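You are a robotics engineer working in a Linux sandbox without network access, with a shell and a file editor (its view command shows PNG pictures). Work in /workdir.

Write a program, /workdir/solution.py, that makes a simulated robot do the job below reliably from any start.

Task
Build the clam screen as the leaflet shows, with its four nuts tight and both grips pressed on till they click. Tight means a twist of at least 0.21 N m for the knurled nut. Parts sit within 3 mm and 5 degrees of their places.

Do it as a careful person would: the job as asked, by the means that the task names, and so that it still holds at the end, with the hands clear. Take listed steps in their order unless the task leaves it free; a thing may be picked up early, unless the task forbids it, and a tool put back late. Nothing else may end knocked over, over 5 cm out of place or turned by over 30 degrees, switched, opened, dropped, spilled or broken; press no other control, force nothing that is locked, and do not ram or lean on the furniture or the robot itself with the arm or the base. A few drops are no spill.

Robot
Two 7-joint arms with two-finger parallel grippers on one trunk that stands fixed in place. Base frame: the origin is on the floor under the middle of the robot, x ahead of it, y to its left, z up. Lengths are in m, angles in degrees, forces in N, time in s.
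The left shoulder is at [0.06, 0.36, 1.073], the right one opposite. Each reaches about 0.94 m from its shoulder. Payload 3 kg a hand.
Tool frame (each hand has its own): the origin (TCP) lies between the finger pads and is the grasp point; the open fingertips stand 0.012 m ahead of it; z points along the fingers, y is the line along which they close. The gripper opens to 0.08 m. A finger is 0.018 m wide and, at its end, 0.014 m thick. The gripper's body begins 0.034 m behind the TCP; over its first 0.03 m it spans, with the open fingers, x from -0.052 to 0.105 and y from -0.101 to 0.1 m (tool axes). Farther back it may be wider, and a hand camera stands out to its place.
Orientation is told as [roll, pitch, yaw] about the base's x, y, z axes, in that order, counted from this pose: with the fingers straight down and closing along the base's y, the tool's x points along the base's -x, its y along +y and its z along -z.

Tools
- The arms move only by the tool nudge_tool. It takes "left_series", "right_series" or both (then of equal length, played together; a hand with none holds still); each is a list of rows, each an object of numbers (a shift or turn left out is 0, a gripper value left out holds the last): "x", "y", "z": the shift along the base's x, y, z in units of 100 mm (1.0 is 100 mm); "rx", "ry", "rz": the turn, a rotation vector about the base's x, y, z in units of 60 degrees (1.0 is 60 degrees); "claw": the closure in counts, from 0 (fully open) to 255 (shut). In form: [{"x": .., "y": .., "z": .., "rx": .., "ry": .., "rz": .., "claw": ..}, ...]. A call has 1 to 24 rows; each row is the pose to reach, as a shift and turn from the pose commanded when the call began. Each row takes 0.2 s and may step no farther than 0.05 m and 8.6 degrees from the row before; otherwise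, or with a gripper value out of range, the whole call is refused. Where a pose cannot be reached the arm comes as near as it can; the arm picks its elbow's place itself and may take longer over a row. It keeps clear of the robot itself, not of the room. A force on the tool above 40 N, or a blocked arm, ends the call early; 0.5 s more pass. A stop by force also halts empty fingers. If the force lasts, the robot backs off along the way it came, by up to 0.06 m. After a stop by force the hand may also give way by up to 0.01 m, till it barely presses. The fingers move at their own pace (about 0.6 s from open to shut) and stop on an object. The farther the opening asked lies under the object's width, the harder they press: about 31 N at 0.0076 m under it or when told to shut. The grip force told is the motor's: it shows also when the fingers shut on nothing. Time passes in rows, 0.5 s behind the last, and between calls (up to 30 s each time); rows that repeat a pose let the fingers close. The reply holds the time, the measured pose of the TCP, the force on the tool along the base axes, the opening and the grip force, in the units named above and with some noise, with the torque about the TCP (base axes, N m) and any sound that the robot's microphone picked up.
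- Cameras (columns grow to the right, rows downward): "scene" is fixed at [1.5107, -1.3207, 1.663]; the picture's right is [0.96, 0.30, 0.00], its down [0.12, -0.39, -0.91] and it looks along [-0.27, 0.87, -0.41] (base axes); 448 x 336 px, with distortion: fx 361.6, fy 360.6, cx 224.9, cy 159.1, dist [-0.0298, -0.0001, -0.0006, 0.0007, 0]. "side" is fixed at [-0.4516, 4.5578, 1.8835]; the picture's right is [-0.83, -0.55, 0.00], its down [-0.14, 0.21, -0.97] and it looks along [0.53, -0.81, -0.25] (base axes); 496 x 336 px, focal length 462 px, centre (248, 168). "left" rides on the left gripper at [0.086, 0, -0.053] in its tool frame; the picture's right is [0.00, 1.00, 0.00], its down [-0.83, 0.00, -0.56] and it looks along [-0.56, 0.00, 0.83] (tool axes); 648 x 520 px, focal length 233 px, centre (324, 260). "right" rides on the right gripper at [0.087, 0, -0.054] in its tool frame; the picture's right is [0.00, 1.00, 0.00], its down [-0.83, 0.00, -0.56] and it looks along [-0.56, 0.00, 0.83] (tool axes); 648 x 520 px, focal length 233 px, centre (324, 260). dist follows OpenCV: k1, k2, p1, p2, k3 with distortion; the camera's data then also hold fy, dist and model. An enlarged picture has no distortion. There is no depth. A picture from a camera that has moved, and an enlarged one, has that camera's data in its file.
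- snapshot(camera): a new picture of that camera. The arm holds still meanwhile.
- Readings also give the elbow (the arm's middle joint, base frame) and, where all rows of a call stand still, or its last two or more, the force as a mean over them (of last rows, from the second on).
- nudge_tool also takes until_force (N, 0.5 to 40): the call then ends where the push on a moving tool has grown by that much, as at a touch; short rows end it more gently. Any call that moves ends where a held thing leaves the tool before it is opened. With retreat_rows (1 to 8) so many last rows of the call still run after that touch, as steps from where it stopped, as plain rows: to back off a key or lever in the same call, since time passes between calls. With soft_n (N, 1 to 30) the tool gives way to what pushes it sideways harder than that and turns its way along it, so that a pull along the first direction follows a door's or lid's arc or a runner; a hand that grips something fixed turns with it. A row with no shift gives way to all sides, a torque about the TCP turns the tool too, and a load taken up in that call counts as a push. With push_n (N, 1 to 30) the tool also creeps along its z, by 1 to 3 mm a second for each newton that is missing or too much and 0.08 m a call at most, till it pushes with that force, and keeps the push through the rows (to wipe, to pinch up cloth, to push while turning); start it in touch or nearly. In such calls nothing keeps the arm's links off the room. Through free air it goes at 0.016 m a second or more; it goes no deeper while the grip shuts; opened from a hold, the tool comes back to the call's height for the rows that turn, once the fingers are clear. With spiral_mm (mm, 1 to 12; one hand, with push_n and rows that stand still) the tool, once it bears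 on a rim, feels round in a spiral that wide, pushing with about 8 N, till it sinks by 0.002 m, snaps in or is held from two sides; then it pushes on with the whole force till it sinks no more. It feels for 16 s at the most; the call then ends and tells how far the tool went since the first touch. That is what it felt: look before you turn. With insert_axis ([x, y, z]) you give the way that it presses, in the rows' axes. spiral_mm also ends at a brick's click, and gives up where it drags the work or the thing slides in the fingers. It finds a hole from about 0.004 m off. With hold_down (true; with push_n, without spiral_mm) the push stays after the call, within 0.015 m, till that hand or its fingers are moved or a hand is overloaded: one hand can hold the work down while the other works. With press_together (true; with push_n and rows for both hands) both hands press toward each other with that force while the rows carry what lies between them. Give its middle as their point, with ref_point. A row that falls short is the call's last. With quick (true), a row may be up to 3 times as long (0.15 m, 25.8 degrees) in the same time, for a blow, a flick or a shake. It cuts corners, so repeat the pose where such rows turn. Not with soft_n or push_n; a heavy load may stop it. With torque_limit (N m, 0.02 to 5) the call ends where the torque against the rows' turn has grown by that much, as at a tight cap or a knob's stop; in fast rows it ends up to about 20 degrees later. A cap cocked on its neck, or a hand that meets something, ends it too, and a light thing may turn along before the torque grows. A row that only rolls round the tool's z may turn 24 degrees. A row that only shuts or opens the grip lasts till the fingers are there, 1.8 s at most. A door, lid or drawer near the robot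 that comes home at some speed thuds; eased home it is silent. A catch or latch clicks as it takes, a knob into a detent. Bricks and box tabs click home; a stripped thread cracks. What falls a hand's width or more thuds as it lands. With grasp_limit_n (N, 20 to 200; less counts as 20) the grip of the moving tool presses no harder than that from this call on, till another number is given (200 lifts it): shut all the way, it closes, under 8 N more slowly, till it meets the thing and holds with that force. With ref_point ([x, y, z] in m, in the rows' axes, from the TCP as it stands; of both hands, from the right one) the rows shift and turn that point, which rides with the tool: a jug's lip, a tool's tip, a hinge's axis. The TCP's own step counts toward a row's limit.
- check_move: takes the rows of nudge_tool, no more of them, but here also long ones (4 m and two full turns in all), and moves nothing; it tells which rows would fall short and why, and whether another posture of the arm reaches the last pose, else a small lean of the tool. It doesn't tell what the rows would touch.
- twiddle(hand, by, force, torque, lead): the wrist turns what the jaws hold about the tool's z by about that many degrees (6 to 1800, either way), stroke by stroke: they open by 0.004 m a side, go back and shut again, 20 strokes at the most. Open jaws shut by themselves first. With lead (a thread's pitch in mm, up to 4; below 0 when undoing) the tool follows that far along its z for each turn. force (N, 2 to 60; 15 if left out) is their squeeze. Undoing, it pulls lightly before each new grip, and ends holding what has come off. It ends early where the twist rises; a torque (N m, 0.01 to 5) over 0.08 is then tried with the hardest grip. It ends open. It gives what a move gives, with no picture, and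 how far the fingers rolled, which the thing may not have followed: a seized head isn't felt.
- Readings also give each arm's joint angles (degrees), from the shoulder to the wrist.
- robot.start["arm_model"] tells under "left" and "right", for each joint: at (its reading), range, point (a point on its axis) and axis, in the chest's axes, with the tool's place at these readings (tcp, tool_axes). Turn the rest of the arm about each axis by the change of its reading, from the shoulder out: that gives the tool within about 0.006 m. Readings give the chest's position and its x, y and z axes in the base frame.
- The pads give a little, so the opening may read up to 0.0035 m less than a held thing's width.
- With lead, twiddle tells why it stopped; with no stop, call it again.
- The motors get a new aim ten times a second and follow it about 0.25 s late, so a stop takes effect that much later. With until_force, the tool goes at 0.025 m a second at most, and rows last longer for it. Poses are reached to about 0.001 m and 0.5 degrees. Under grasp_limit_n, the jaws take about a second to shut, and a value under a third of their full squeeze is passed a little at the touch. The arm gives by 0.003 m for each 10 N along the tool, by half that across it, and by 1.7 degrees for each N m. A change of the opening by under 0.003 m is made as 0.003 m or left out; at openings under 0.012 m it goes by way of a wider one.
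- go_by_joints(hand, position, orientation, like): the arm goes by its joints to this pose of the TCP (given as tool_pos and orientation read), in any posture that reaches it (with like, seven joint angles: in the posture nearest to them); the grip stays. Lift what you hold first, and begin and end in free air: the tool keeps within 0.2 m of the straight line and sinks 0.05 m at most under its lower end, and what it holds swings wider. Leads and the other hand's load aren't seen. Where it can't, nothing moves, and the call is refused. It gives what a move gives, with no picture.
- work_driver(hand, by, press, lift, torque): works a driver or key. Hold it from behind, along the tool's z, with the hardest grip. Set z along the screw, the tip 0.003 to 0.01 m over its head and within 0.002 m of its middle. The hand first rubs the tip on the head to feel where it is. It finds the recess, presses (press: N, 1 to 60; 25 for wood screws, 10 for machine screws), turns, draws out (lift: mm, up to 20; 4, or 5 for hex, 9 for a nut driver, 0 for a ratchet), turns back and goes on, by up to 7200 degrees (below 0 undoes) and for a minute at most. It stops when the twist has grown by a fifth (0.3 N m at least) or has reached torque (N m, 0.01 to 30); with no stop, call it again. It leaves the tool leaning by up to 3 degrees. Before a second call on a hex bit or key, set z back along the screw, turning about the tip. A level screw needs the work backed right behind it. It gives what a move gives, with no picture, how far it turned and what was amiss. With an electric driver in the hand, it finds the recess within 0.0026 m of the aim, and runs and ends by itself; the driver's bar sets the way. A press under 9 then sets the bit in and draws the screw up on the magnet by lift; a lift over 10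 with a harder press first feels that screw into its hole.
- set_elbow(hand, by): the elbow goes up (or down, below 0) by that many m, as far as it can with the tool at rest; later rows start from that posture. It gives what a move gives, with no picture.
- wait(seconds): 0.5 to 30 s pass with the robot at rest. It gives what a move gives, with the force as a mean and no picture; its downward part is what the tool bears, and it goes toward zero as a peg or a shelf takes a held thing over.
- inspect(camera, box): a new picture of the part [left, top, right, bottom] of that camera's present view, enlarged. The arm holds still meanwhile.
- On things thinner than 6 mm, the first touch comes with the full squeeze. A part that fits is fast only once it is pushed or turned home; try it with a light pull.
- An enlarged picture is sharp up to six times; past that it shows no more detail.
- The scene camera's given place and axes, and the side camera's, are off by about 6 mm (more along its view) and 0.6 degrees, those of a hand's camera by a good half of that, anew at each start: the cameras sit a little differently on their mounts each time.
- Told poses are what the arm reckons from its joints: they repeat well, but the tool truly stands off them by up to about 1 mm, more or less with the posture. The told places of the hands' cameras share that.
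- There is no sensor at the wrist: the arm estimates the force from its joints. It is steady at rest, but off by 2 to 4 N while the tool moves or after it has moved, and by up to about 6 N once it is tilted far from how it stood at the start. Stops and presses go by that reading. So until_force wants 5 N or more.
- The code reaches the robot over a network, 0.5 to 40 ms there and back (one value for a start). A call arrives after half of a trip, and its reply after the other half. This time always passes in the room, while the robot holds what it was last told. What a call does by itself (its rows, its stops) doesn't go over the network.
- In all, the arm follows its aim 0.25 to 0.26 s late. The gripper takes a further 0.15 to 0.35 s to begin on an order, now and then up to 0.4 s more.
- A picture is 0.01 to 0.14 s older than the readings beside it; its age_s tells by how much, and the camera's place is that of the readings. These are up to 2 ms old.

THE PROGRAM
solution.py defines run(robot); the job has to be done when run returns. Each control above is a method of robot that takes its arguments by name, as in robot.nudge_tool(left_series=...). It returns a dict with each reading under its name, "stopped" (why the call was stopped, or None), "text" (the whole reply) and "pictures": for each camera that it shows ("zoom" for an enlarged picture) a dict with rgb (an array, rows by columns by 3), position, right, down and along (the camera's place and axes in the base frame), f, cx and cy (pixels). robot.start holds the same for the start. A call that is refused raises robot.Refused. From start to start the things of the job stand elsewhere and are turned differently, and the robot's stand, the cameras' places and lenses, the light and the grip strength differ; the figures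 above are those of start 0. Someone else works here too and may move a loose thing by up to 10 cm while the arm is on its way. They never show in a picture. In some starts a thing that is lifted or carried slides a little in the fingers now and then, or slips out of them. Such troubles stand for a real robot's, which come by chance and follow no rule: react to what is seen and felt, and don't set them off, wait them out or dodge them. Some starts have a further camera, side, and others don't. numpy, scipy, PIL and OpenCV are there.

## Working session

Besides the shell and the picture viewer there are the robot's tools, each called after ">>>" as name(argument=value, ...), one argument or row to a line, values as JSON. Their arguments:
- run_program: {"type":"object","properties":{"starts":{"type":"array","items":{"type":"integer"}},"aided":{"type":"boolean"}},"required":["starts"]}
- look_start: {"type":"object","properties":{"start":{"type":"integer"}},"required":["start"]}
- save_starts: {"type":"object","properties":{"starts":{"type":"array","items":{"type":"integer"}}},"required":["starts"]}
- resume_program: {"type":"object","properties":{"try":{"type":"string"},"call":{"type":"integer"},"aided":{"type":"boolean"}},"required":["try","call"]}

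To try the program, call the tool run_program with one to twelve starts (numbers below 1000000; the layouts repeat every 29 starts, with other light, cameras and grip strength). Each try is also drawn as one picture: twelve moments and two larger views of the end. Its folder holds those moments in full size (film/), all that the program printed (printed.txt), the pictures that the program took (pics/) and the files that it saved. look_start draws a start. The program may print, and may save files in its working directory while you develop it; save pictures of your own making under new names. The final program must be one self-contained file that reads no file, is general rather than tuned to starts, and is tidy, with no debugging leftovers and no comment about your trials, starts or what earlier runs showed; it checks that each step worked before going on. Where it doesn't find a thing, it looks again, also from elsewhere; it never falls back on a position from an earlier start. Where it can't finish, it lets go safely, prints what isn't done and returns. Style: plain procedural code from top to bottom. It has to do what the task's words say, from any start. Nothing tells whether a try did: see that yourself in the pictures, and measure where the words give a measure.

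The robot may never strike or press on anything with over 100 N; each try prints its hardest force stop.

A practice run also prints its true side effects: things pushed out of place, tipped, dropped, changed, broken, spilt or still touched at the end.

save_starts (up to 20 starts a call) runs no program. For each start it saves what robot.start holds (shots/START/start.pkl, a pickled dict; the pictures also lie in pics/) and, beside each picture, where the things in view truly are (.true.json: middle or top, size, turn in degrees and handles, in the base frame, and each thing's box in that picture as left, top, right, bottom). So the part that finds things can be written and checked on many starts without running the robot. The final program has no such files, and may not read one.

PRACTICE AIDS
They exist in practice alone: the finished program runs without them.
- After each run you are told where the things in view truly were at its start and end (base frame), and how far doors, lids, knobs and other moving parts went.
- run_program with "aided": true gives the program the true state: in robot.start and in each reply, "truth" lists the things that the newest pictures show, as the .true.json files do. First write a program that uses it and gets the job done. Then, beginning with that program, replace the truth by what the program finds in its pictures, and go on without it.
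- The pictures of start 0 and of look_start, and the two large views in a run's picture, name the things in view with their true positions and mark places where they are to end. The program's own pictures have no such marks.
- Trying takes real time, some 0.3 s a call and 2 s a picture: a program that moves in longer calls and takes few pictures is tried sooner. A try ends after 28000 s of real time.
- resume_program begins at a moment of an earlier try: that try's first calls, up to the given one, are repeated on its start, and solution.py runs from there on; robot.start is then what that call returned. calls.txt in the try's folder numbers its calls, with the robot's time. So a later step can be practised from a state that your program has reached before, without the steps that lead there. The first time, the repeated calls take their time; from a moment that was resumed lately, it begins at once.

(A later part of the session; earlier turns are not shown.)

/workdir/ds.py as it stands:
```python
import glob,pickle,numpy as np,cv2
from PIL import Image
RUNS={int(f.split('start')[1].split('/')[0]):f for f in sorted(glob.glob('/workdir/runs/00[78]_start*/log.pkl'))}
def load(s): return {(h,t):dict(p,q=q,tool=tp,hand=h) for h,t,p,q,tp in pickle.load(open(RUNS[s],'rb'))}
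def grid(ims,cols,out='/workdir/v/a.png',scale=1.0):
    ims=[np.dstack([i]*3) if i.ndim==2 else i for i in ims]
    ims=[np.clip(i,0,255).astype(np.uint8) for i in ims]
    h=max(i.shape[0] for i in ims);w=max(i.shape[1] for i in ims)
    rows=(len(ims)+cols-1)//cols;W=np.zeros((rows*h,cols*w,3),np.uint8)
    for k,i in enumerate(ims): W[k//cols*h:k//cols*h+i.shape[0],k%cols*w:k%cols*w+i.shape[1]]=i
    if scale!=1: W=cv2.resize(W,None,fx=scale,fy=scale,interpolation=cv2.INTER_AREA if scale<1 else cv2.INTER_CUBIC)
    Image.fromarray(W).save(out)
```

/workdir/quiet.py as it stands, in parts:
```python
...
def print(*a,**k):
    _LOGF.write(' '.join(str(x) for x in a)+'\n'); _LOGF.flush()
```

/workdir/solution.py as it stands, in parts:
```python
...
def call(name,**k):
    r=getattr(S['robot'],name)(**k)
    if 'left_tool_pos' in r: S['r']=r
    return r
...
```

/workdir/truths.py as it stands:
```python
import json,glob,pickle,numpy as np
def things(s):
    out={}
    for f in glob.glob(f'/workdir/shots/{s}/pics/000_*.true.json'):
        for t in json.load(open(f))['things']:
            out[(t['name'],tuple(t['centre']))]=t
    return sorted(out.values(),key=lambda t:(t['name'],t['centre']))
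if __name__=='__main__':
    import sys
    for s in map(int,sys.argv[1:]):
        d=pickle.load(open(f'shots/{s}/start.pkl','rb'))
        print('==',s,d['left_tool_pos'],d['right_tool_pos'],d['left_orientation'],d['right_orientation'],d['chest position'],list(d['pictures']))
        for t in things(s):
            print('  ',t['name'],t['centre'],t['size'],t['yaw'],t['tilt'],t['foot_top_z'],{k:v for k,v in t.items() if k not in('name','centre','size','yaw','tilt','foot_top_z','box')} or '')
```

View /workdir/v/a.png

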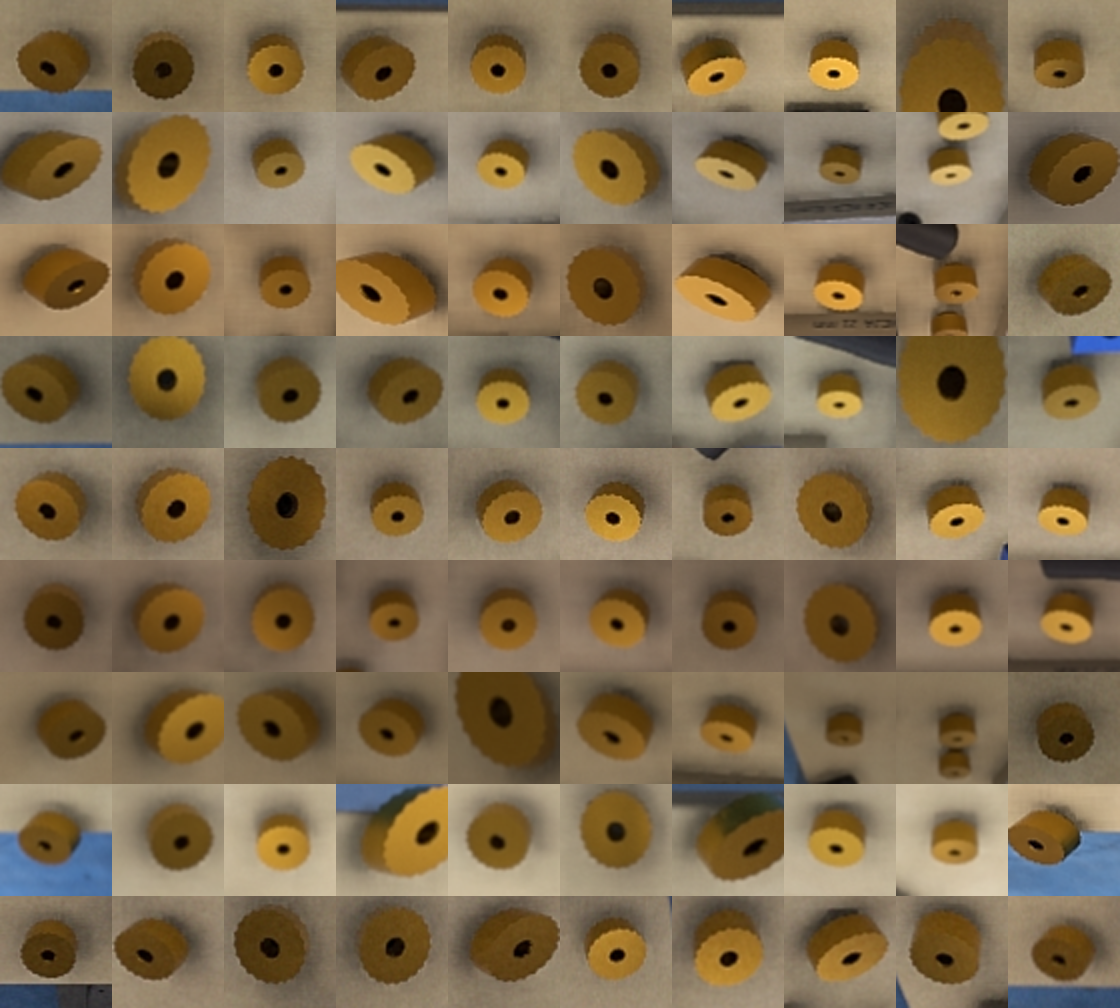

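```bash
cd /workdir && cat > cal0.py <<'E'
import ds,numpy as np,cv2,sys
from truths import things
from scipy.optimize import least_squares
from scipy.spatial.transform import Rotation as Rot
from scipy import ndimage as ndi
def cam(p,c):
    A=np.stack([p['right'],p['down'],p['along']],1)
    return dict(p,A=A@Rot.from_rotvec(c[3:6]).as_matrix(),o=p['position']+A@c[:3],f=p['f']*(1+(c[6] if len(c)>6 else 0)))
def proj(v,P):
    d=(np.asarray(P)-v['o'])@v['A']
    return d[...,:2]/np.maximum(d[...,2:],1e-3)*v['f']+[v['cx'],v['cy']]
def back(v,uv,z):
    uv=np.asarray(uv,float)
    d=np.concatenate([(uv-[v['cx'],v['cy']])/v['f'],np.ones(uv.shape[:-1]+(1,))],-1)@v['A'].T
    return v['o']+d*((z-v['o'][2])/d[...,2:])
def samp(v,img,P):
    uv=proj(v,P).astype(np.float32)
    return cv2.remap(img,uv[...,0]-0.5,uv[...,1]-0.5,cv2.INTER_CUBIC,borderMode=cv2.BORDER_REPLICATE)
def chroma(rgb):
    L=np.log(cv2.GaussianBlur(rgb.astype(np.float32),(0,0),0.7)+4)
    return L[...,0]-L[...,1],L[...,2]-(L[...,0]+L[...,1])/2,L.mean(2)
def hole(v,P,span=0.008,r=0.0038):
    g=np.arange(-span-0.008,span+0.008+1e-6,0.00025)
    G=np.stack(np.broadcast_arrays(P[0]+g[:,None],P[1]+g[None],P[2]),-1)
    img=v['rgb'].max(2).astype(np.float32)
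    I=samp(v,img,G)
    k=np.hypot(*np.mgrid[-28:29,-28:29])*0.00025
    inner=(k<r-0.0003).astype(np.float32);ring=((k>r+0.0007)&(k<0.007)).astype(np.float32)
    a=cv2.filter2D(I,-1,inner/inner.sum());b=cv2.filter2D(I,-1,ring/ring.sum())
    sc=(1-a/np.maximum(b,1))[32:-32,32:-32]
    i,j=np.unravel_index(sc.argmax(),sc.shape);c=G[i+32,j+32].copy()
    if sc.max()<0.3: return None
    th=np.arange(32)*np.pi/16;U=np.stack([np.cos(th),np.sin(th),0*th],1);rr=np.arange(0.001,0.0071,0.0001)
    for it in range(3):
        pr=samp(v,img,c+U[:,None]*rr[None,:,None])
        hi=np.median(pr[:,-12:],axis=1);lo=np.percentile(pr[:,:15],30)
        lev=(hi+lo)/2
        dark=pr<lev[:,None]
        last=len(rr)-1-dark[:,::-1].argmax(1);ok=dark.any(1)&(last<len(rr)-1)
        if ok.sum()<20:return None
        n=np.arange(32);l=np.minimum(last,len(rr)-2)
        rad=rr[l]+0.0001*(lev-pr[n,l])/np.maximum(pr[n,l+1]-pr[n,l],1e-3)
        M=np.c_[U[:,:2],np.ones(32)];w=ok*1.
        for _ in range(4):
            x=np.linalg.lstsq(M*w[:,None],rad*w,rcond=None)[0];e=rad-M@x
            w=ok/np.sqrt(1+(e/0.0002)**4)
        c[:2]+=x[:2]
    if not 0.003<x[2]<0.0046 or np.median(np.abs(e))>0.0003: return None
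    return c,x[2]
def nuts(v):
    a,b,l=chroma(v['rgb']);H,W=a.shape
    vv,uu=np.mgrid[:H,:W];P=back(v,np.stack([uu+.5,vv+.5],-1),0.729)
    d=((P-v['o'])@v['along'])
    on=(d>0)&(P[...,0]>0.6)&(P[...,0]<0.95)&(np.abs(P[...,1])<0.5)&(vv<325)
    if on.sum()<2000: return []
    a=a-np.median(a[on]);b=b-np.median(b[on])
    m=(b<-0.35)&(a<0.55)&(a>-0.1)&(d>0)&(d<0.4)&(P[...,0]>0.45)&(P[...,0]<0.98)&(np.abs(P[...,1])<0.55)&(vv<440)
    m=ndi.binary_fill_holes(ndi.binary_opening(m,iterations=1));lab,n=ndi.label(m);out=[]
    for k in range(1,n+1):
        Q=P[lab==k]
        if len(Q)<60:continue
        c=Q.mean(0);c[2]=0.738
        u,w=proj(v,c)
        if not(15<u<633 and 15<w<430):continue
        r=hole(v,c,0.012)
        if r: out.append(r)
    return out
if __name__=='__main__':
  for s in ds.RUNS:
    d=ds.load(s);T=[t['centre'] for t in things(s) if t['name']=='knurled nut'];res={}
    for h in('left','right'):
        obs=[];pts=[];rads=[]
        for tag in['c0','c1','c2','c3','c4','c5','frame']:
            v=cam(d[(h,tag)],np.zeros(6))
            for c,r in nuts(v):
                k=[i for i,p in enumerate(pts) if np.linalg.norm(p-c)<0.02]
                if not k: pts.append(c);k=[len(pts)-1]
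                obs.append((tag,k[0],proj(v,c),np.linalg.norm(c-v['o'])));rads.append(r)
        def f(x):
            P=np.c_[x[7:].reshape(-1,2),np.full(len(pts),0.738+x[6])]
            V={t:cam(d[(h,t)],x[:6]) for t in set(o[0] for o in obs)}
            return np.concatenate([(proj(V[t],P[k])-uv)*dd/0.233 for t,k,uv,dd in obs]+[x[:3]/0.01*.3,x[3:6]/0.02*.3,x[6:7]/0.002*.3])
        r=least_squares(f,np.r_[np.zeros(7),np.array(pts)[:,:2].ravel()],loss='soft_l1',f_scale=0.3,x_scale=1e-3)
        e=r.fun[:-7].reshape(-1,2);e=np.hypot(*e.T);P=r.x[7:].reshape(-1,2)
        sd=np.sqrt(np.diag(np.linalg.inv(r.jac.T@r.jac)))*0.3
        err=[(P[np.linalg.norm(P-t[:2],axis=1).argmin()]-t[:2])*1000 for t in np.array(T)]
        print(s,h[0],len(obs),len(pts),'t',(r.x[:3]*1000).round(1),'r',np.degrees(r.x[3:6]).round(2),'dz %.1f'%(r.x[6]*1000),'res med %.2f max %.2f'%(np.median(e),e.max()),'sd',(sd[:3]*1000).round(1),'err',np.round(err,1).tolist(),'rad %.2f'%(np.median(rads)*1000))
E
python3 cal0.py
```

```text
0 l 20 4 t [-0.1 -2.3 -8.7] r [-0.17  0.53  0.12] dz 1.1 res med 0.13 max 0.77 sd [0.3 0.4 0.4] err [[1.3, 0.0], [0.5, -0.3]] rad 3.34
0 r 17 4 t [-0.1  0.5 -1.6] r [-0.15  0.21 -0.04] dz -0.4 res med 0.17 max 0.37 sd [0.4 0.5 0.5] err [[0.5, 0.5], [-0.4, -0.0]] rad 3.18
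1 l 23 4 t [ 1.   4.7 -4.9] r [ 0.19 -0.08 -0.15] dz 2.1 res med 0.19 max 0.71 sd [0.3 0.4 0.4] err [[0.1, 1.0], [-0.1, 1.1]] rad 3.10
1 r 25 4 t [-0.5 -0.8  2.2] r [ 0.06 -0.08 -0.06] dz -0.3 res med 0.14 max 0.32 sd [0.3 0.4 0.3] err [[-0.0, 0.5], [0.2, 0.7]] rad 3.48
2 l 21 4 t [-0.  -1.9 -0. ] r [-0.39 -0.04  0.06] dz 1.5 res med 0.12 max 0.45 sd [0.4 0.5 0.4] err [[2.4, 0.2], [2.2, 0.8]] rad 3.31
2 r 20 4 t [-0.9 -2.3  5.1] r [-0.1   0.24 -0.01] dz -0.4 res med 0.19 max 0.48 sd [0.4 0.6 0.5] err [[0.0, -0.9], [-0.4, -0.3]] rad 3.30
3 l 17 4 t [0.8 1.6 7.6] r [ 0.3  -0.17 -0.04] dz 1.1 res med 0.13 max 0.30 sd [0.5 1.3 4.5] err [[0.2, -0.2], [0.7, 0.4]] rad 3.18
3 r 19 4 t [ 2.5 -0.4  2.6] r [0.08 0.1  0.47] dz -0.7 res med 0.44 max 2.07 sd [0.4 0.5 0.5] err [[-1.1, 0.4], [-0.9, 0.2]] rad 3.37
4 l 13 3 t [ 2.9 -0.8 -3.9] r [-0.26 -0.57  0.56] dz -0.4 res med 0.12 max 0.46 sd [0.6 0.6 0.6] err [[-0.6, 280.4], [0.3, 0.2]] rad 3.16
4 r 15 4 t [1.8 2.4 0.7] r [-0.05  0.07 -0.06] dz -0.1 res med 0.10 max 0.36 sd [0.6 0.5 0.5] err [[0.0, 0.0], [0.7, -0.7]] rad 3.09
5 l 23 4 t [-0.8 -1.1  0. ] r [ 0.03 -0.04  0.04] dz 1.6 res med 0.16 max 0.81 sd [0.3 0.4 0.4] err [[1.3, 0.4], [1.3, 0.3]] rad 3.33
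5 r 13 4 t [ 0.5  3.5 -0.6] r [-0.3  -0.1   0.26] dz 0.5 res med 0.09 max 0.23 sd [0.5 0.7 0.6] err [[0.0, 0.3], [0.2, 0.3]] rad 3.08
6 l 15 4 t [ 0.9  1.  -3.4] r [ 0.34 -0.21 -0.02] dz 1.3 res med 0.12 max 0.36 sd [0.6 0.7 1.2] err [[-0.7, -2.3], [0.4, -1.4]] rad 3.18
6 r 17 5 t [-3.  -2.8  4.2] r [-0.01 -0.32  0.37] dz -0.9 res med 0.10 max 0.60 sd [0.9 0.9 1.6] err [[0.4, -0.4], [1.0, -0.1]] rad 3.19
7 l 13 4 t [-0.9 -1.  -3.7] r [ 0.41 -0.32 -0.03] dz 1.5 res med 0.11 max 0.63 sd [0.9 1.5 5.7] err [[-0.5, -1.2], [-0.0, -1.1]] rad 3.18
7 r 17 4 t [  1.1  -2.1 -10. ] r [-0.12  0.38  0.16] dz 0.2 res med 0.15 max 0.42 sd [1.  1.4 4.7] err [[-1.2, 0.6], [1.5, -1.4]] rad 3.37
8 l 18 4 t [ 0.2 -0.9 -2. ] r [-0.3  -0.38 -0.  ] dz 1.2 res med 0.21 max 0.47 sd [1.1 1.6 6.2] err [[0.5, 0.8], [-0.2, 1.8]] rad 3.15
8 r 17 4 t [ 0.5  0.3 -1.8] r [ 0.02 -0.28 -0.21] dz -0.5 res med 0.17 max 0.26 sd [1.2 1.8 7.8] err [[-1.2, -0.5], [-0.6, 1.2]] rad 3.20
9 l 14 4 t [-3.2  0.8  3.1] r [ 0.06 -0.24 -0.05] dz 0.9 res med 0.15 max 0.49 sd [0.7 1.4 4.7] err [[-0.2, -0.2], [-0.7, 0.1]] rad 3.14
9 r 22 4 t [-0.2 -2.5  0.6] r [-0.07  0.12  0.03] dz -0.6 res med 0.20 max 0.59 sd [0.4 0.7 0.7] err [[0.6, -0.4], [-0.0, -0.3]] rad 3.47
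15 l 16 3 t [-2.1  1.4  4.4] r [-0.06  0.09 -0.43] dz 1.6 res med 0.15 max 0.53 sd [0.9 0.7 0.6] err [[0.3, -0.8], [0.4, -1.3]] rad 3.14
15 r 18 3 t [ 1.7 -0.1  5.9] r [-0.16 -0.13 -0.13] dz 0.2 res med 0.17 max 0.56 sd [0.4 0.6 0.5] err [[122.4, -139.5], [1.1, -0.3]] rad 3.59
16 l 21 4 t [1.2 0.4 0.5] r [-0.3   0.02  0.09] dz 1.0 res med 0.14 max 0.54 sd [0.6 0.6 0.4] err [[-0.3, 0.4], [-0.6, 0.9]] rad 3.41
16 r 15 4 t [ 1.2 -0.6 -4.9] r [ 0.41  0.23 -0.23] dz -0.0 res med 0.06 max 0.22 sd [0.8 1.2 5. ] err [[-0.9, 0.9], [-0.7, 0.4]] rad 3.16
17 l 17 4 t [ 3.4  2.1 -1.9] r [0.11 0.2  0.4 ] dz 2.6 res med 0.16 max 0.80 sd [0.6 1.4 5. ] err [[0.9, -1.2], [1.0, -9.0]] rad 3.20
17 r 20 4 t [ 2.8 -1.1  1.2] r [-0.13 -0.35  0.3 ] dz -0.1 res med 0.18 max 0.65 sd [0.3 0.6 0.6] err [[0.5, 0.4], [0.5, -0.5]] rad 3.37
21 l 15 3 t [-0.2  3.4  3.4] r [0.17 0.35 0.02] dz 1.7 res med 0.13 max 0.72 sd [0.5 0.7 0.5] err [[0.7, -0.1], [-0.1, 0.5]] rad 3.34
21 r 11 4 t [-0.2 -1.9  1. ] r [-0.2  -0.16 -0.14] dz -0.3 res med 0.09 max 0.18 sd [1.4 1.8 6.1] err [[1.3, -1.4], [1.3, -2.9]] rad 3.13
22 l 11 4 t [ 1.4 -1.1 -1.7] r [-0.22 -0.05  0.07] dz 1.6 res med 0.09 max 0.17 sd [0.4 0.6 0.6] err [[0.9, 1.8], [-0.4, 0.0]] rad 3.20
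22 r 20 4 t [-0.1 -3.1  5.6] r [-0.27  0.16  0.13] dz -1.2 res med 0.31 max 0.79 sd [0.2 0.4 0.5] err [[1.0, 0.7], [0.6, 1.0]] rad 3.46
25 l 17 4 t [-2.3  1.8  1.4] r [ 0.26  0.31 -0.37] dz 2.0 res med 0.14 max 0.29 sd [0.5 0.6 0.6] err [[0.4, -0.4], [0.1, 0.3]] rad 3.13
25 r 15 4 t [ 1.8  0.5 -1.5] r [-0.02  0.08  0.08] dz 0.1 res med 0.10 max 0.32 sd [1.4 1.9 6.6] err [[-0.1, 0.6], [-0.8, 0.5]] rad 3.15
27 l 9 3 t [-1.9 -0.9  0.2] r [ 0.14 -0.01 -0.24] dz 0.7 res med 0.12 max 0.22 sd [1.3 2.2 7.9] err [[-2.1, 0.8], [-1.3, 0.8]] rad 3.15
27 r 19 4 t [-1.3 -2.2 -1.6] r [0.27 0.06 0.22] dz -1.1 res med 0.22 max 0.61 sd [0.2 0.4 0.6] err [[0.8, -0.7], [1.2, -0.2]] rad 3.13
28 l 18 3 t [-3.5 -2.4 -0.7] r [-0.03  0.68  0.07] dz 1.1 res med 0.10 max 0.47 sd [0.5 0.4 0.5] err [[37.8, 187.5], [-0.5, -0.2]] rad 3.42
28 r 21 4 t [-3.3  2.8  0.3] r [ 0.1   0.1  -0.11] dz 0.4 res med 0.18 max 0.30 sd [0.4 0.5 0.4] err [[-0.2, -0.1], [-0.2, -0.0]] rad 3.46/workdir/cal0.py:15: RuntimeWarning: divide by zero encountered in divide
  return v['o']+d*((z-v['o'][2])/d[...,2:])
/workdir/cal0.py:15: RuntimeWarning: invalid value encountered in multiply
  return v['o']+d*((z-v['o'][2])/d[...,2:])
```

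```bash
cd /workdir && cat > t2.py <<'E'
import pickle,glob,numpy as np,cv2,json
for s in range(32):
    d=pickle.load(open(f'shots/{s}/start.pkl','rb'))
    print(s,[(h,d['pictures'][h]['f'],d['pictures'][h]['cx'],d['pictures'][h]['cy'],d['pictures'][h]['rgb'].shape[:2],[k for k in d['pictures'][h] if k not in('position','right','down','along','f','cx','cy','rgb','age_s')]) for h in('left','right')],d['left_gripper_width'])
print([k for k in d])
E
python3 t2.py; ls runs/00[3-6]*/ | head -80
```

```text
0 [('left', 233.0, 324.0, 260.0, (520, 648), []), ('right', 233.0, 324.0, 260.0, (520, 648), [])] 0.0801
1 [('left', 233.0, 324.0, 260.0, (520, 648), []), ('right', 233.0, 324.0, 260.0, (520, 648), [])] 0.0801
2 [('left', 233.0, 324.0, 260.0, (520, 648), []), ('right', 233.0, 324.0, 260.0, (520, 648), [])] 0.0801
3 [('left', 233.0, 324.0, 260.0, (520, 648), []), ('right', 233.0, 324.0, 260.0, (520, 648), [])] 0.08
4 [('left', 233.0, 324.0, 260.0, (520, 648), []), ('right', 233.0, 324.0, 260.0, (520, 648), [])] 0.0801
5 [('left', 233.0, 324.0, 260.0, (520, 648), []), ('right', 233.0, 324.0, 260.0, (520, 648), [])] 0.08
6 [('left', 233.0, 324.0, 260.0, (520, 648), []), ('right', 233.0, 324.0, 260.0, (520, 648), [])] 0.08
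7 [('left', 233.0, 324.0, 260.0, (520, 648), []), ('right', 233.0, 324.0, 260.0, (520, 648), [])] 0.08
8 [('left', 233.0, 324.0, 260.0, (520, 648), []), ('right', 233.0, 324.0, 260.0, (520, 648), [])] 0.0799
9 [('left', 233.0, 324.0, 260.0, (520, 648), []), ('right', 233.0, 324.0, 260.0, (520, 648), [])] 0.08
10 [('left', 233.0, 324.0, 260.0, (520, 648), []), ('right', 233.0, 324.0, 260.0, (520, 648), [])] 0.0801
11 [('left', 233.0, 324.0, 260.0, (520, 648), []), ('right', 233.0, 324.0, 260.0, (520, 648), [])] 0.0801
12 [('left', 233.0, 324.0, 260.0, (520, 648), []), ('right', 233.0, 324.0, 260.0, (520, 648), [])] 0.0799
13 [('left', 233.0, 324.0, 260.0, (520, 648), []), ('right', 233.0, 324.0, 260.0, (520, 648), [])] 0.0799
14 [('left', 233.0, 324.0, 260.0, (520, 648), []), ('right', 233.0, 324.0, 260.0, (520, 648), [])] 0.0801
15 [('left', 233.0, 324.0, 260.0, (520, 648), []), ('right', 233.0, 324.0, 260.0, (520, 648), [])] 0.0801
16 [('left', 233.0, 324.0, 260.0, (520, 648), []), ('right', 233.0, 324.0, 260.0, (520, 648), [])] 0.08
17 [('left', 233.0, 324.0, 260.0, (520, 648), []), ('right', 233.0, 324.0, 260.0, (520, 648), [])] 0.08
18 [('left', 233.0, 324.0, 260.0, (520, 648), []), ('right', 233.0, 324.0, 260.0, (520, 648), [])] 0.0799
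19 [('left', 233.0, 324.0, 260.0, (520, 648), []), ('right', 233.0, 324.0, 260.0, (520, 648), [])] 0.08
20 [('left', 233.0, 324.0, 260.0, (520, 648), []), ('right', 233.0, 324.0, 260.0, (520, 648), [])] 0.0801
21 [('left', 233.0, 324.0, 260.0, (520, 648), []), ('right', 233.0, 324.0, 260.0, (520, 648), [])] 0.0799
22 [('left', 233.0, 324.0, 260.0, (520, 648), []), ('right', 233.0, 324.0, 260.0, (520, 648), [])] 0.08
23 [('left', 233.0, 324.0, 260.0, (520, 648), []), ('right', 233.0, 324.0, 260.0, (520, 648), [])] 0.0799
24 [('left', 233.0, 324.0, 260.0, (520, 648), []), ('right', 233.0, 324.0, 260.0, (520, 648), [])] 0.0801
25 [('left', 233.0, 324.0, 260.0, (520, 648), []), ('right', 233.0, 324.0, 260.0, (520, 648), [])] 0.0799
26 [('left', 233.0, 324.0, 260.0, (520, 648), []), ('right', 233.0, 324.0, 260.0, (520, 648), [])] 0.0799
27 [('left', 233.0, 324.0, 260.0, (520, 648), []), ('right', 233.0, 324.0, 260.0, (520, 648), [])] 0.08
28 [('left', 233.0, 324.0, 260.0, (520, 648), []), ('right', 233.0, 324.0, 260.0, (520, 648), [])] 0.08
29 [('left', 233.0, 324.0, 260.0, (520, 648), []), ('right', 233.0, 324.0, 260.0, (520, 648), [])] 0.08
30 [('left', 233.0, 324.0, 260.0, (520, 648), []), ('right', 233.0, 324.0, 260.0, (520, 648), [])] 0.0799
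31 [('left', 233.0, 324.0, 260.0, (520, 648), []), ('right', 233.0, 324.0, 260.0, (520, 648), [])] 0.0801
['stopped', 'text', 'time_s', 'left_tool_pos', 'left_orientation', 'left_contact_force', 'left_wrist_torque', 'left_gripper_width', 'left_grasp_force', 'left_joint angles', 'left_elbow', 'right_tool_pos', 'right_orientation', 'right_contact_force', 'right_wrist_torque', 'right_gripper_width', 'right_grasp_force', 'right_joint angles', 'right_elbow', 'chest position', 'chest axes', 'pictures', 'arm_model']
runs/003_start0/:
calls.txt
film
film.png
pics
printed.txt
solution.py

runs/004_start2/:
calls.txt
film
film.png
pics
printed.txt
solution.py

runs/005_start2/:
calls.txt
film
film.png
pics
printed.txt
solution.py

runs/006_start2/:
calls.txt
film
film.png
pics
printed.txt
solution.py
```

```bash
mkdir -p /workdir/src && cd /workdir && cat > src/00_head.py <<'E'
"""Builds the clam screen: notched strips, bars, clamp strips, nuts and grips, in that order."""
import math

import cv2
import numpy as np
from scipy import ndimage
from scipy.optimize import least_squares
from scipy.spatial.transform import Rotation

SIDE = {'left': 1, 'right': -1}
UP = np.array([0., 0., 1.])
TABLE = 0.720

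S = {}


class Trouble(Exception):
    """A step did not go as planned."""


E
cat > src/10_arm.py <<'E'
# ---------------------------------------------------------------- geometry

def turn(vector):
    return Rotation.from_rotvec(vector).as_matrix()


def spin(yaw):
    return turn(UP * math.radians(yaw))


def heading(vector):
    return math.degrees(math.atan2(vector[1], vector[0]))


def towards(yaw):
    return spin(yaw)[:, 0]


def wrap(angle, period=360):
    return (angle + period / 2) % period - period / 2


def unit(vector):
    return vector / np.linalg.norm(vector, axis=-1, keepdims=True)


def at_height(point, z):
    return np.array([point[0], point[1], z])


def tool(side, pitch=0., roll=0.):
    """Tool axes with the camera towards the heading `side`; pitch lifts the camera, roll leans sideways."""
    return (spin(side) @ turn([math.radians(roll), 0, 0]) @ turn([0, -math.radians(pitch), 0])
            @ np.diag([1., -1., -1.]))


def bearing(hand, point):
    return heading([point[0] - 0.06, point[1] - 0.36 * SIDE[hand]])


def split(hand, point, axes):
    """Lean vector and camera heading of a pose, the heading unwrapped within the wrist's range."""
    normal = np.cross(-UP, axes[:, 2])
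    size = np.linalg.norm(normal)
    lean = normal / max(size, 1e-9) * math.atan2(size, -axes[2, 2])
    middle = bearing(hand, point) + 135 * SIDE[hand]
    return lean, middle + wrap(heading((turn(-lean) @ axes)[:, 0]) - middle)


# ---------------------------------------------------------------- arm model

def forward(hand, joints):
    start = S['robot'].start
    model = start['arm_model'][hand]
    axes = np.tile(np.eye(3), (len(joints), 1, 1))
    shift = np.tile(start['chest position'], (len(joints), 1))
    lines, points = [], []
    for j in range(7):
        line, point = unit(np.array(model['axis'][j])), np.array(model['point'][j])
        lines.append(axes @ line)
        points.append(axes @ point + shift)
        axes = axes @ turn(np.radians(joints[:, j] - model['at'][j])[:, None] * line)
        shift = points[-1] - axes @ point
    tcp = axes @ np.array(model['tcp']) + shift
    lines, points = np.stack(lines, 2), np.stack(points, 2)
    jacobian = np.concatenate([np.cross(lines, tcp[:, :, None] - points, axis=1), 0.2 * lines], 1)
    return tcp, axes @ np.array(model['tool_axes']).T, jacobian


def postures(hand, poses):
    """Joint angles for each pose, and the degrees left to the nearest limit (negative: out of reach)."""
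    goal, goal_axes = np.array([p for p, _ in poses]), np.array([r for _, r in poses])
    low, high = np.array(S['robot'].start['arm_model'][hand]['range'], float).T
    low[3] = 30
    rest = np.array([[-bearing(hand, p) * SIDE[hand], 25, 0, 105, 0, 45,
                      (split(hand, p, r)[1] - bearing(hand, p)) * SIDE[hand] - 180] for p, r in poses])
    joints = rest.copy()
    for i in range(60):
        tcp, axes, jacobian = forward(hand, joints)
        twist = Rotation.from_matrix(goal_axes @ axes.transpose(0, 2, 1)).as_rotvec()
        error = np.concatenate([goal - tcp, 0.2 * twist], 1)
        back = jacobian.transpose(0, 2, 1)
        inverse = back @ np.linalg.inv(jacobian @ back + 4e-4 * np.eye(6))
        inward = np.clip(low + 25 - joints, 0, None) - np.clip(joints - high + 25, 0, None)
        pull = np.radians((rest - joints) * [0, 0, 0.1, 0, 0.03, 0, 0] + 0.3 * inward)[:, :, None] * (i < 45)
        step = np.degrees(inverse @ (error[:, :, None] - jacobian @ pull) + pull)[:, :, 0]
        joints = np.clip(joints + step / np.maximum(1, np.abs(step).max(1, keepdims=True) / 12), low, high)
    miss = np.linalg.norm(error, axis=1)
    return joints, np.where(miss < 0.001, np.minimum(joints - low, high - joints).min(1), -1000 * miss)


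# ---------------------------------------------------------------- motion

def act(name, **arguments):
    reply = getattr(S['robot'], name)(**arguments)
    if 'left_tool_pos' in reply:
        S['reading'] = reply
    return reply


def reading(hand, name):
    return np.array(S['reading'][hand + '_' + name])


def pose(hand):
    angles = reading(hand, 'orientation')
    return reading(hand, 'tool_pos'), Rotation.from_euler('xyz', angles, degrees=True).as_matrix() @ tool(180)


def claw_for(width):
    return float(np.clip(255 * (1 - width / 0.08), 0, 255))


def play(hand, poses, claw=None, **options):
    """Runs the hand through the poses, one a row; returns the reply of the last call."""
    for first in range(0, len(poses), 20):
        origin, axes = S['aim'][hand]
        rows = []
        for point, goal_axes in poses[first:first + 20]:
            twist = Rotation.from_matrix(goal_axes @ axes.T).as_rotvec(degrees=True)
            rows.append(dict(zip(('x', 'y', 'z', 'rx', 'ry', 'rz'), map(float, [*(point - origin) * 10, *twist / 60]))))
            if claw is not None:
                rows[-1]['claw'] = claw
        reply = act('nudge_tool', **{hand + '_series': rows}, **options)
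        short = 'out of reach' in reply['text']
        yielded = reply['stopped'] or short or 'push_n' in options or 'soft_n' in options
        S['aim'][hand] = pose(hand) if yielded else (point, goal_axes)
        if short:
            raise Trouble('the %s arm fell short' % hand)
        if reply['stopped']:
            break
    return reply


def path(hand, point, axes, step):
    origin, origin_axes = S['aim'][hand]
    lean0, side0 = split(hand, origin, origin_axes)
    lean1, side1 = split(hand, point, axes)
    angle = math.hypot(side1 - side0, np.degrees(np.linalg.norm(lean1 - lean0)))
    angle = max(angle, abs(side1 - side0) + 0.5 * np.degrees(np.linalg.norm(lean1 - lean0)))
    count = max(1, math.ceil(max(np.linalg.norm(point - origin) / step, angle / 7.5)))
    return [(origin + (point - origin) * t, turn(lean0 + (lean1 - lean0) * t) @ tool(side0 + (side1 - side0) * t))
            for t in np.arange(1, count + 1) / count]


def move(hand, point=None, axes=None, width=None, step=0.04, **options):
    """Straight move; returns why it stopped early, or None."""
    point = S['aim'][hand][0] if point is None else np.array(point, float)
    axes = S['aim'][hand][1] if axes is None else axes
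    poses = path(hand, point, axes, step)
    return play(hand, poses + poses[-1:], None if width is None else claw_for(width), **options)['stopped']


def set_jaws(hand, width):
    """Opens or shuts the fingers; returns the opening reached."""
    play(hand, [S['aim'][hand]] * 4, claw_for(width))
    return float(reading(hand, 'gripper_width'))


def repose(hand, point, axes):
    """Goes to a pose in free air by the joints, into the model's own posture."""
    joints = postures(hand, [(point, axes)])[0][0]
    angles = Rotation.from_matrix(axes @ tool(180).T).as_euler('xyz', degrees=True)
    try:
        act('go_by_joints', hand=hand, position=list(map(float, point)), orientation=list(map(float, angles)),
            like=list(map(float, joints)))
    except S['robot'].Refused:
        return False
    S['aim'][hand] = pose(hand)
    return True


E
cat > src/20_see.py <<'E'
# ---------------------------------------------------------------- cameras

def mounted(view, error):
    """The view with its camera moved by the mount error (shift and turn in the camera's own axes)."""
    told = np.stack([view['right'], view['down'], view['along']], 1)
    return dict(view, eye=view['position'] + told @ error[:3], axes=told @ turn(error[3:6]))


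def project(view, points):
    local = (points - view['eye']) @ view['axes']
    return local[..., :2] / np.maximum(local[..., 2:], 1e-3) * view['f'] + [view['cx'], view['cy']]


def on_plane(view, pixels, z):
    flat = (np.asarray(pixels, float) - [view['cx'], view['cy']]) / view['f']
    ray = np.concatenate([flat, np.ones_like(flat[..., :1])], -1) @ view['axes'].T
    return view['eye'] + ray * (z - view['eye'][2]) / np.minimum(ray[..., 2:], -1e-6)


def sample(view, image, points):
    pixels = (project(view, points) - 0.5).astype(np.float32)
    return cv2.remap(image, pixels[..., 0], pixels[..., 1], cv2.INTER_LINEAR, borderMode=cv2.BORDER_REPLICATE)


def look(hand):
    picture = act('snapshot', camera=hand)['pictures'][hand]
    return mounted(dict(picture, hand=hand, tool=pose(hand), width=float(reading(hand, 'gripper_width'))),
                   S['mount'][hand])


def enlarge(view, point, factor):
    """A new, enlarged picture round a point of the present view."""
    half = np.array([view['cx'], view['cy']]) / factor
    middle = np.clip(project(view, point), half, 2 * factor * half - half)
    picture = act('inspect', camera=view['hand'], box=[float(x) for x in (*(middle - half), *(middle + half))])
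    return mounted(dict(view, **picture['pictures']['zoom']), S['mount'][view['hand']])


def eye_pose(point, axes, distance, pixel=(324, 260)):
    """TCP pose that shows a point at the given pixel and distance."""
    camera = np.array([[0, -0.829, -0.559], [1, 0, 0], [0, -0.559, 0.829]])
    ray = camera @ unit(np.array([pixel[0] - 324, pixel[1] - 260, 233.]))
    return point - axes @ (np.array([0.0865, 0, -0.054]) + ray * distance), axes


def hole_at(view, guess, span, radius=0.0037):
    """Middle of the dark hole within `span` of the guess, on the guess's level, or None."""
    ticks = np.arange(-span - 0.008, span + 0.0081, 0.00025)
    grid = guess + np.stack(np.broadcast_arrays(ticks[:, None], ticks[None], 0.), -1)
    image = view['rgb'].max(2).astype(np.float32)
    patch = sample(view, image, grid)
    reach = np.hypot(*np.mgrid[-28:29, -28:29]) * 0.00025
    core, rim = (cv2.filter2D(patch, -1, k / k.sum()) for k in
                 (reach < radius - 0.0003, (reach > radius + 0.0007) & (reach < 0.007)))
    depth = (1 - core / np.maximum(rim, 1))[32:-32, 32:-32]
    if depth.max() < 0.3:
        return None
    middle = grid[32:-32, 32:-32].reshape(-1, 3)[depth.argmax()]
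    spokes = np.array([towards(a) for a in np.arange(32) * 11.25])
    radii, each = np.arange(0.001, 0.0071, 0.0001), np.arange(32)
    terms = np.c_[spokes[:, :2], np.ones(32)]
    for _ in range(3):
        profile = sample(view, image, middle + spokes[:, None] * radii[:, None])
        level = (np.median(profile[:, -12:], axis=1) + np.percentile(profile[:, :15], 30)) / 2
        dark = profile < level[:, None]
        good = dark.any(1) & ~dark[:, -1]
        if good.sum() < 20:
            return None
        last = np.minimum(len(radii) - 1 - dark[:, ::-1].argmax(1), len(radii) - 2)
        rise = np.maximum(profile[each, last + 1] - profile[each, last], 1e-3)
        edge, weight = radii[last] + 0.0001 * (level - profile[each, last]) / rise, good * 1.
        for _ in range(4):
            circle = np.linalg.lstsq(terms * weight[:, None], edge * weight, rcond=None)[0]
            miss = edge - terms @ circle
            weight = good / np.sqrt(1 + (miss / 0.0002) ** 4)
        middle = middle + [circle[0], circle[1], 0]
    return middle if abs(circle[2] - radius + 0.0002) < 0.0009 and np.median(np.abs(miss)) < 0.0003 else None


def calibrate(hand, marks):
    """Finds how the hand's camera sits on its mount from the holes of the nuts, seen from all round."""
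    sign = SIDE[hand]
    plans = []
    for mark in marks:
        ahead = bearing(hand, mark)
        poses = [eye_pose(mark, tool(ahead + side * sign, pitch, roll * sign), distance, pixel)
                 for side, pitch, roll, distance, pixel in (
                     (10, 40, 0, 0.22, (324, 260)), (10, 0, 0, 0.17, (324, 110)), (60, 0, 25, 0.22, (470, 260)),
                     (100, 0, -25, 0.22, (180, 260)), (130, 25, 0, 0.2, (324, 130)), (180, -22, 0, 0.27, (324, 290)),
                     (180, 0, 0, 0.17, (324, 110)), (240, 0, 0, 0.23, (324, 290)))]
        slack = postures(hand, poses)[1]
        plans.append([p for p, s in zip(poses, slack) if s > 5 and p[0][2] > 0.82 and p[0][0] < 0.85])
    sights = []
    for point, axes in max(plans, key=len):
        move(hand, point, axes)
        view = look(hand)
        S['log'].append(('cal', view))
        for i, mark in enumerate(marks):
            u, v = project(view, mark)
            if 20 < u < 628 and 20 < v < 315 and np.linalg.norm(mark - view['eye']) < 0.33:
                found = hole_at(view, mark, 0.014)
                if found is not None:
                    sights.append((view, i, project(view, found), np.linalg.norm(found - view['eye']) / view['f']))

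    def misses(x):
        places = marks + np.c_[x[7:].reshape(-1, 2), np.full(len(marks), x[6])]
        seen = [(project(mounted(view, x), places[i]) - pixel) * scale / 0.0003 for view, i, pixel, scale in sights]
        return np.concatenate(seen + [x / np.r_[0.004, 0.004, 0.008, [0.01] * 3, 0.002, [0.02] * (len(x) - 7)]])

    fit = least_squares(misses, np.zeros(7 + 2 * len(marks)), loss='soft_l1', x_scale=1e-3)
    S['mount'][hand], S['lift'][hand] = fit.x[:6], fit.x[6]
    e = np.hypot(*fit.fun[:2 * len(sights)].reshape(-1, 2).T) * 0.3
    print('cal', hand, [len(p) for p in plans], len(sights), (fit.x[:3] * 1000).round(1), np.degrees(fit.x[3:6]).round(2), 'dz %.1f' % (fit.x[6] * 1000), 'res %.2f %.2f' % (np.median(e), e.max()), 'sd', (np.sqrt(np.diag(np.linalg.inv(fit.jac.T @ fit.jac)))[:7] * 1000).round(1))
    return marks + np.c_[fit.x[7:].reshape(-1, 2), np.zeros(len(marks))]


E
cat > dev.py <<'E'
import pickle
_LOGF=open('log.txt','w')
_print=print
def print(*a,**k):
    _LOGF.write(' '.join(str(x) for x in a)+'\n'); _LOGF.flush()
np.set_printoptions(precision=4,suppress=True,linewidth=200)
def extra(r):
    std=('time_s','left_','right_','chest','left joints','right joints')
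    return ' | '.join(l for l in r['text'].split('\n') if not l.startswith(std))
def show(h,tag=''):
    r=S['reading']; print(tag,r['time_s'],h,r[h+'_tool_pos'],r[h+'_orientation'],'F',r[h+'_contact_force'],'T',r[h+'_wrist_torque'],'w',r[h+'_gripper_width'],r[h+'_grasp_force'],'q',r[h+'_joint angles'],r['stopped'],extra(r))
def begin(robot):
    S.update(robot=robot,reading=robot.start,mount={h:np.zeros(6) for h in SIDE},lift={h:0. for h in SIDE},log=[])
    S['aim']={h:pose(h) for h in SIDE}
def keep(tag,v): S['log'].append((tag,v)); return v
def dump(): pickle.dump({k:v for k,v in S.items() if k!='robot'},open('state.pkl','wb'))
def truth(name):
    out={}
    for t in S['robot'].start['truth']:
        if t['name']==name: out[tuple(t['centre'])]=t
    return list(out.values())
E
cat > e2.py <<'E'
def run(robot):
    begin(robot)
    print(robot.start['truth'])
    try:
        for h in SIDE: move(h,[0.45,0.42*SIDE[h],1.05],tool(90*SIDE[h]),0.08)
        marks=np.array([at_height(t['centre'],0.738) for t in truth('knurled nut')])
        fr=truth('screen frame')[0]; F=np.array(fr['centre']); FR=spin(wrap(fr['yaw']-90,180)+90)
        for h in SIDE:
            s=SIDE[h]
            for y in(0.34,0.0):
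                move(h,[0.66,y*s,1.02],tool(0,28)); show(h); keep('survey',look(h))
            calibrate(h,marks)
            move(h,[0.6,0.1*s,0.92],tool(0,0))
            tg=[('stud',F+FR@[0.136*s,0.085,0.02]),('peg',F+FR@[0.138*s,0,0.01]),('far',F+FR@[0.136*s,-0.085,0.02])]
            if h=='left':
                t=truth('notched strip')[0]; tg.append(('blue',np.array(t['centre'])+spin(wrap(t['yaw'],180))@[-0.115,0,0]))
                t=truth('hand grip')[0]; tg.append(('grip',np.array(t['centre'])))
            else:
                t=min(truth('screen bar'),key=lambda t:t['centre'][0]); tg.append(('bar',np.array(t['centre'])+spin(wrap(t['yaw'],180))@[0,0.08,0]))
            for name,p in tg:
                for k,(side,pitch,dist,pix) in enumerate([(0,25,0.17,(324,190)),(180,-20,0.22,(324,260)),(90,0,0.2,(324,300))]):
                    P=eye_pose(p,tool(bearing(h,p)+side*s,pitch),dist,pix)
                    if postures(h,[P])[1][0]<3 or P[0][2]<0.81: print('skip',name,k,P[0]); continue
                    move(h,*P); show(h,name); v=keep(name,look(h)); keep(name+'z',enlarge(v,p,5))
            move(h,[0.45,0.42*s,1.05],tool(90*s))
    finally: dump()
E
cat > mk.sh <<'E'
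#!/bin/bash
cd /workdir; cat src/*.py dev.py "$@" > solution.py; python3 -m py_compile solution.py
E
chmod +x mk.sh; ./mk.sh e2.py; python3 truths.py 2 | tail -22
```

```text
== 2 [0.6391, 0.2653, 1.0557] [0.5279, -0.221, 1.0429] [0.0, -0.1, 0.0] [0.0, 0.1, 0.0] [-0.0, -0.0, 1.0728] ['scene', 'right', 'left', 'side']
   clamp strip [0.731, 0.373, 0.736] [0.296, 0.022, 0.009] 9.0 0 [0.732, 0.741] 
   clamp strip [0.747, 0.266, 0.736] [0.296, 0.022, 0.009] 9.0 0 [0.732, 0.741] 
   hand grip [0.591, -0.104, 0.732] [0.025, 0.025, 0.06] 93.0 88 [0.718, 0.745] 
   hand grip [0.604, 0.03, 0.732] [0.025, 0.025, 0.06] 154.0 88 [0.718, 0.745] 
   knurled nut [0.572, -0.195, 0.729] [0.028, 0.028, 0.018] 60.0 0 [0.72, 0.738] 
   knurled nut [0.639, -0.034, 0.729] [0.028, 0.028, 0.018] 101.0 0 [0.72, 0.738] 
   notched strip [0.739, 0.32, 0.74] [0.296, 0.022, 0.016] 9.0 0 [0.732, 0.748] 
   notched strip [0.743, 0.445, 0.728] [0.296, 0.022, 0.016] 2.0 0 [0.72, 0.736] 
   screen bar [0.651, -0.288, 0.738] [0.012, 0.012, 0.192] -6.0 90 [0.731, 0.745] 
   screen bar [0.693, -0.292, 0.738] [0.012, 0.012, 0.192] -6.0 90 [0.731, 0.745] 
   screen bar [0.736, -0.296, 0.738] [0.012, 0.012, 0.192] -6.0 90 [0.731, 0.745] 
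   screen bar [0.779, -0.3, 0.738] [0.012, 0.012, 0.192] -6.0 90 [0.731, 0.745] 
   screen bar [0.822, -0.304, 0.738] [0.012, 0.012, 0.192] -6.0 90 [0.731, 0.745] 
   screen bar [0.865, -0.308, 0.738] [0.012, 0.012, 0.192] -6.0 90 [0.731, 0.745] 
   screen bar [0.909, -0.313, 0.738] [0.012, 0.012, 0.192] 174.0 90 [0.731, 0.745] 
   screen frame [0.776, 0.0, 0.749] [0.3, 0.194, 0.059] 92.0 0 [0.72, 0.779] 
```

>>> run_program(
  starts=[2],
  aided=true,
)

```text
start 2: the program ran to its end; ended at 186 s after 126 calls; force stops 0; side effects: none; picture: runs/009_start2/film.png
truly, at the start (base frame, m): screen frame middle [0.776, 0.0, 0.749], turned 92.0 degrees; notched strip middle [0.743, 0.445, 0.728], turned 2.0 degrees; clamp strip middle [0.747, 0.266, 0.736], turned 9.0 degrees; notched strip middle [0.739, 0.32, 0.74], turned 9.0 degrees; clamp strip middle [0.731, 0.373, 0.736], turned 9.0 degrees; screen bar middle [0.651, -0.288, 0.738], turned -6.0 degrees; screen bar middle [0.693, -0.292, 0.738], turned -6.0 degrees; screen bar middle [0.736, -0.296, 0.738], turned -6.0 degrees; screen bar middle [0.779, -0.3, 0.738], turned -6.0 degrees; screen bar middle [0.822, -0.304, 0.738], turned -6.0 degrees; screen bar middle [0.865, -0.308, 0.738], turned -6.0 degrees; screen bar middle [0.909, -0.313, 0.738], turned 174.0 degrees; hand grip middle [0.604, 0.03, 0.732], turned 154.0 degrees; hand grip middle [0.591, -0.104, 0.732], turned 93.0 degrees; knurled nut middle [0.572, -0.195, 0.729], turned 60.0 degrees; knurled nut middle [0.639, -0.034, 0.729], turned 101.0 degrees
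truly, at the end (base frame, m): screen frame middle [0.776, 0.0, 0.749], turned 92.0 degrees; notched strip middle [0.743, 0.445, 0.728], turned 2.0 degrees; clamp strip middle [0.747, 0.266, 0.736], turned 9.0 degrees; notched strip middle [0.739, 0.32, 0.74], turned 9.0 degrees; clamp strip middle [0.731, 0.373, 0.736], turned 9.0 degrees; screen bar middle [0.651, -0.288, 0.738], turned -6.0 degrees; screen bar middle [0.693, -0.292, 0.738], turned -6.0 degrees; screen bar middle [0.736, -0.296, 0.738], turned -6.0 degrees; screen bar middle [0.779, -0.3, 0.738], turned -6.0 degrees; screen bar middle [0.822, -0.304, 0.738], turned -6.0 degrees; screen bar middle [0.865, -0.308, 0.738], turned -6.0 degrees; screen bar middle [0.909, -0.313, 0.738], turned 174.0 degrees; hand grip middle [0.604, 0.03, 0.732], turned 154.0 degrees; hand grip middle [0.591, -0.104, 0.732], turned 93.0 degrees; knurled nut middle [0.572, -0.195, 0.729], turned 60.0 degrees; knurled nut middle [0.639, -0.034, 0.729], turned 101.0 degrees
```

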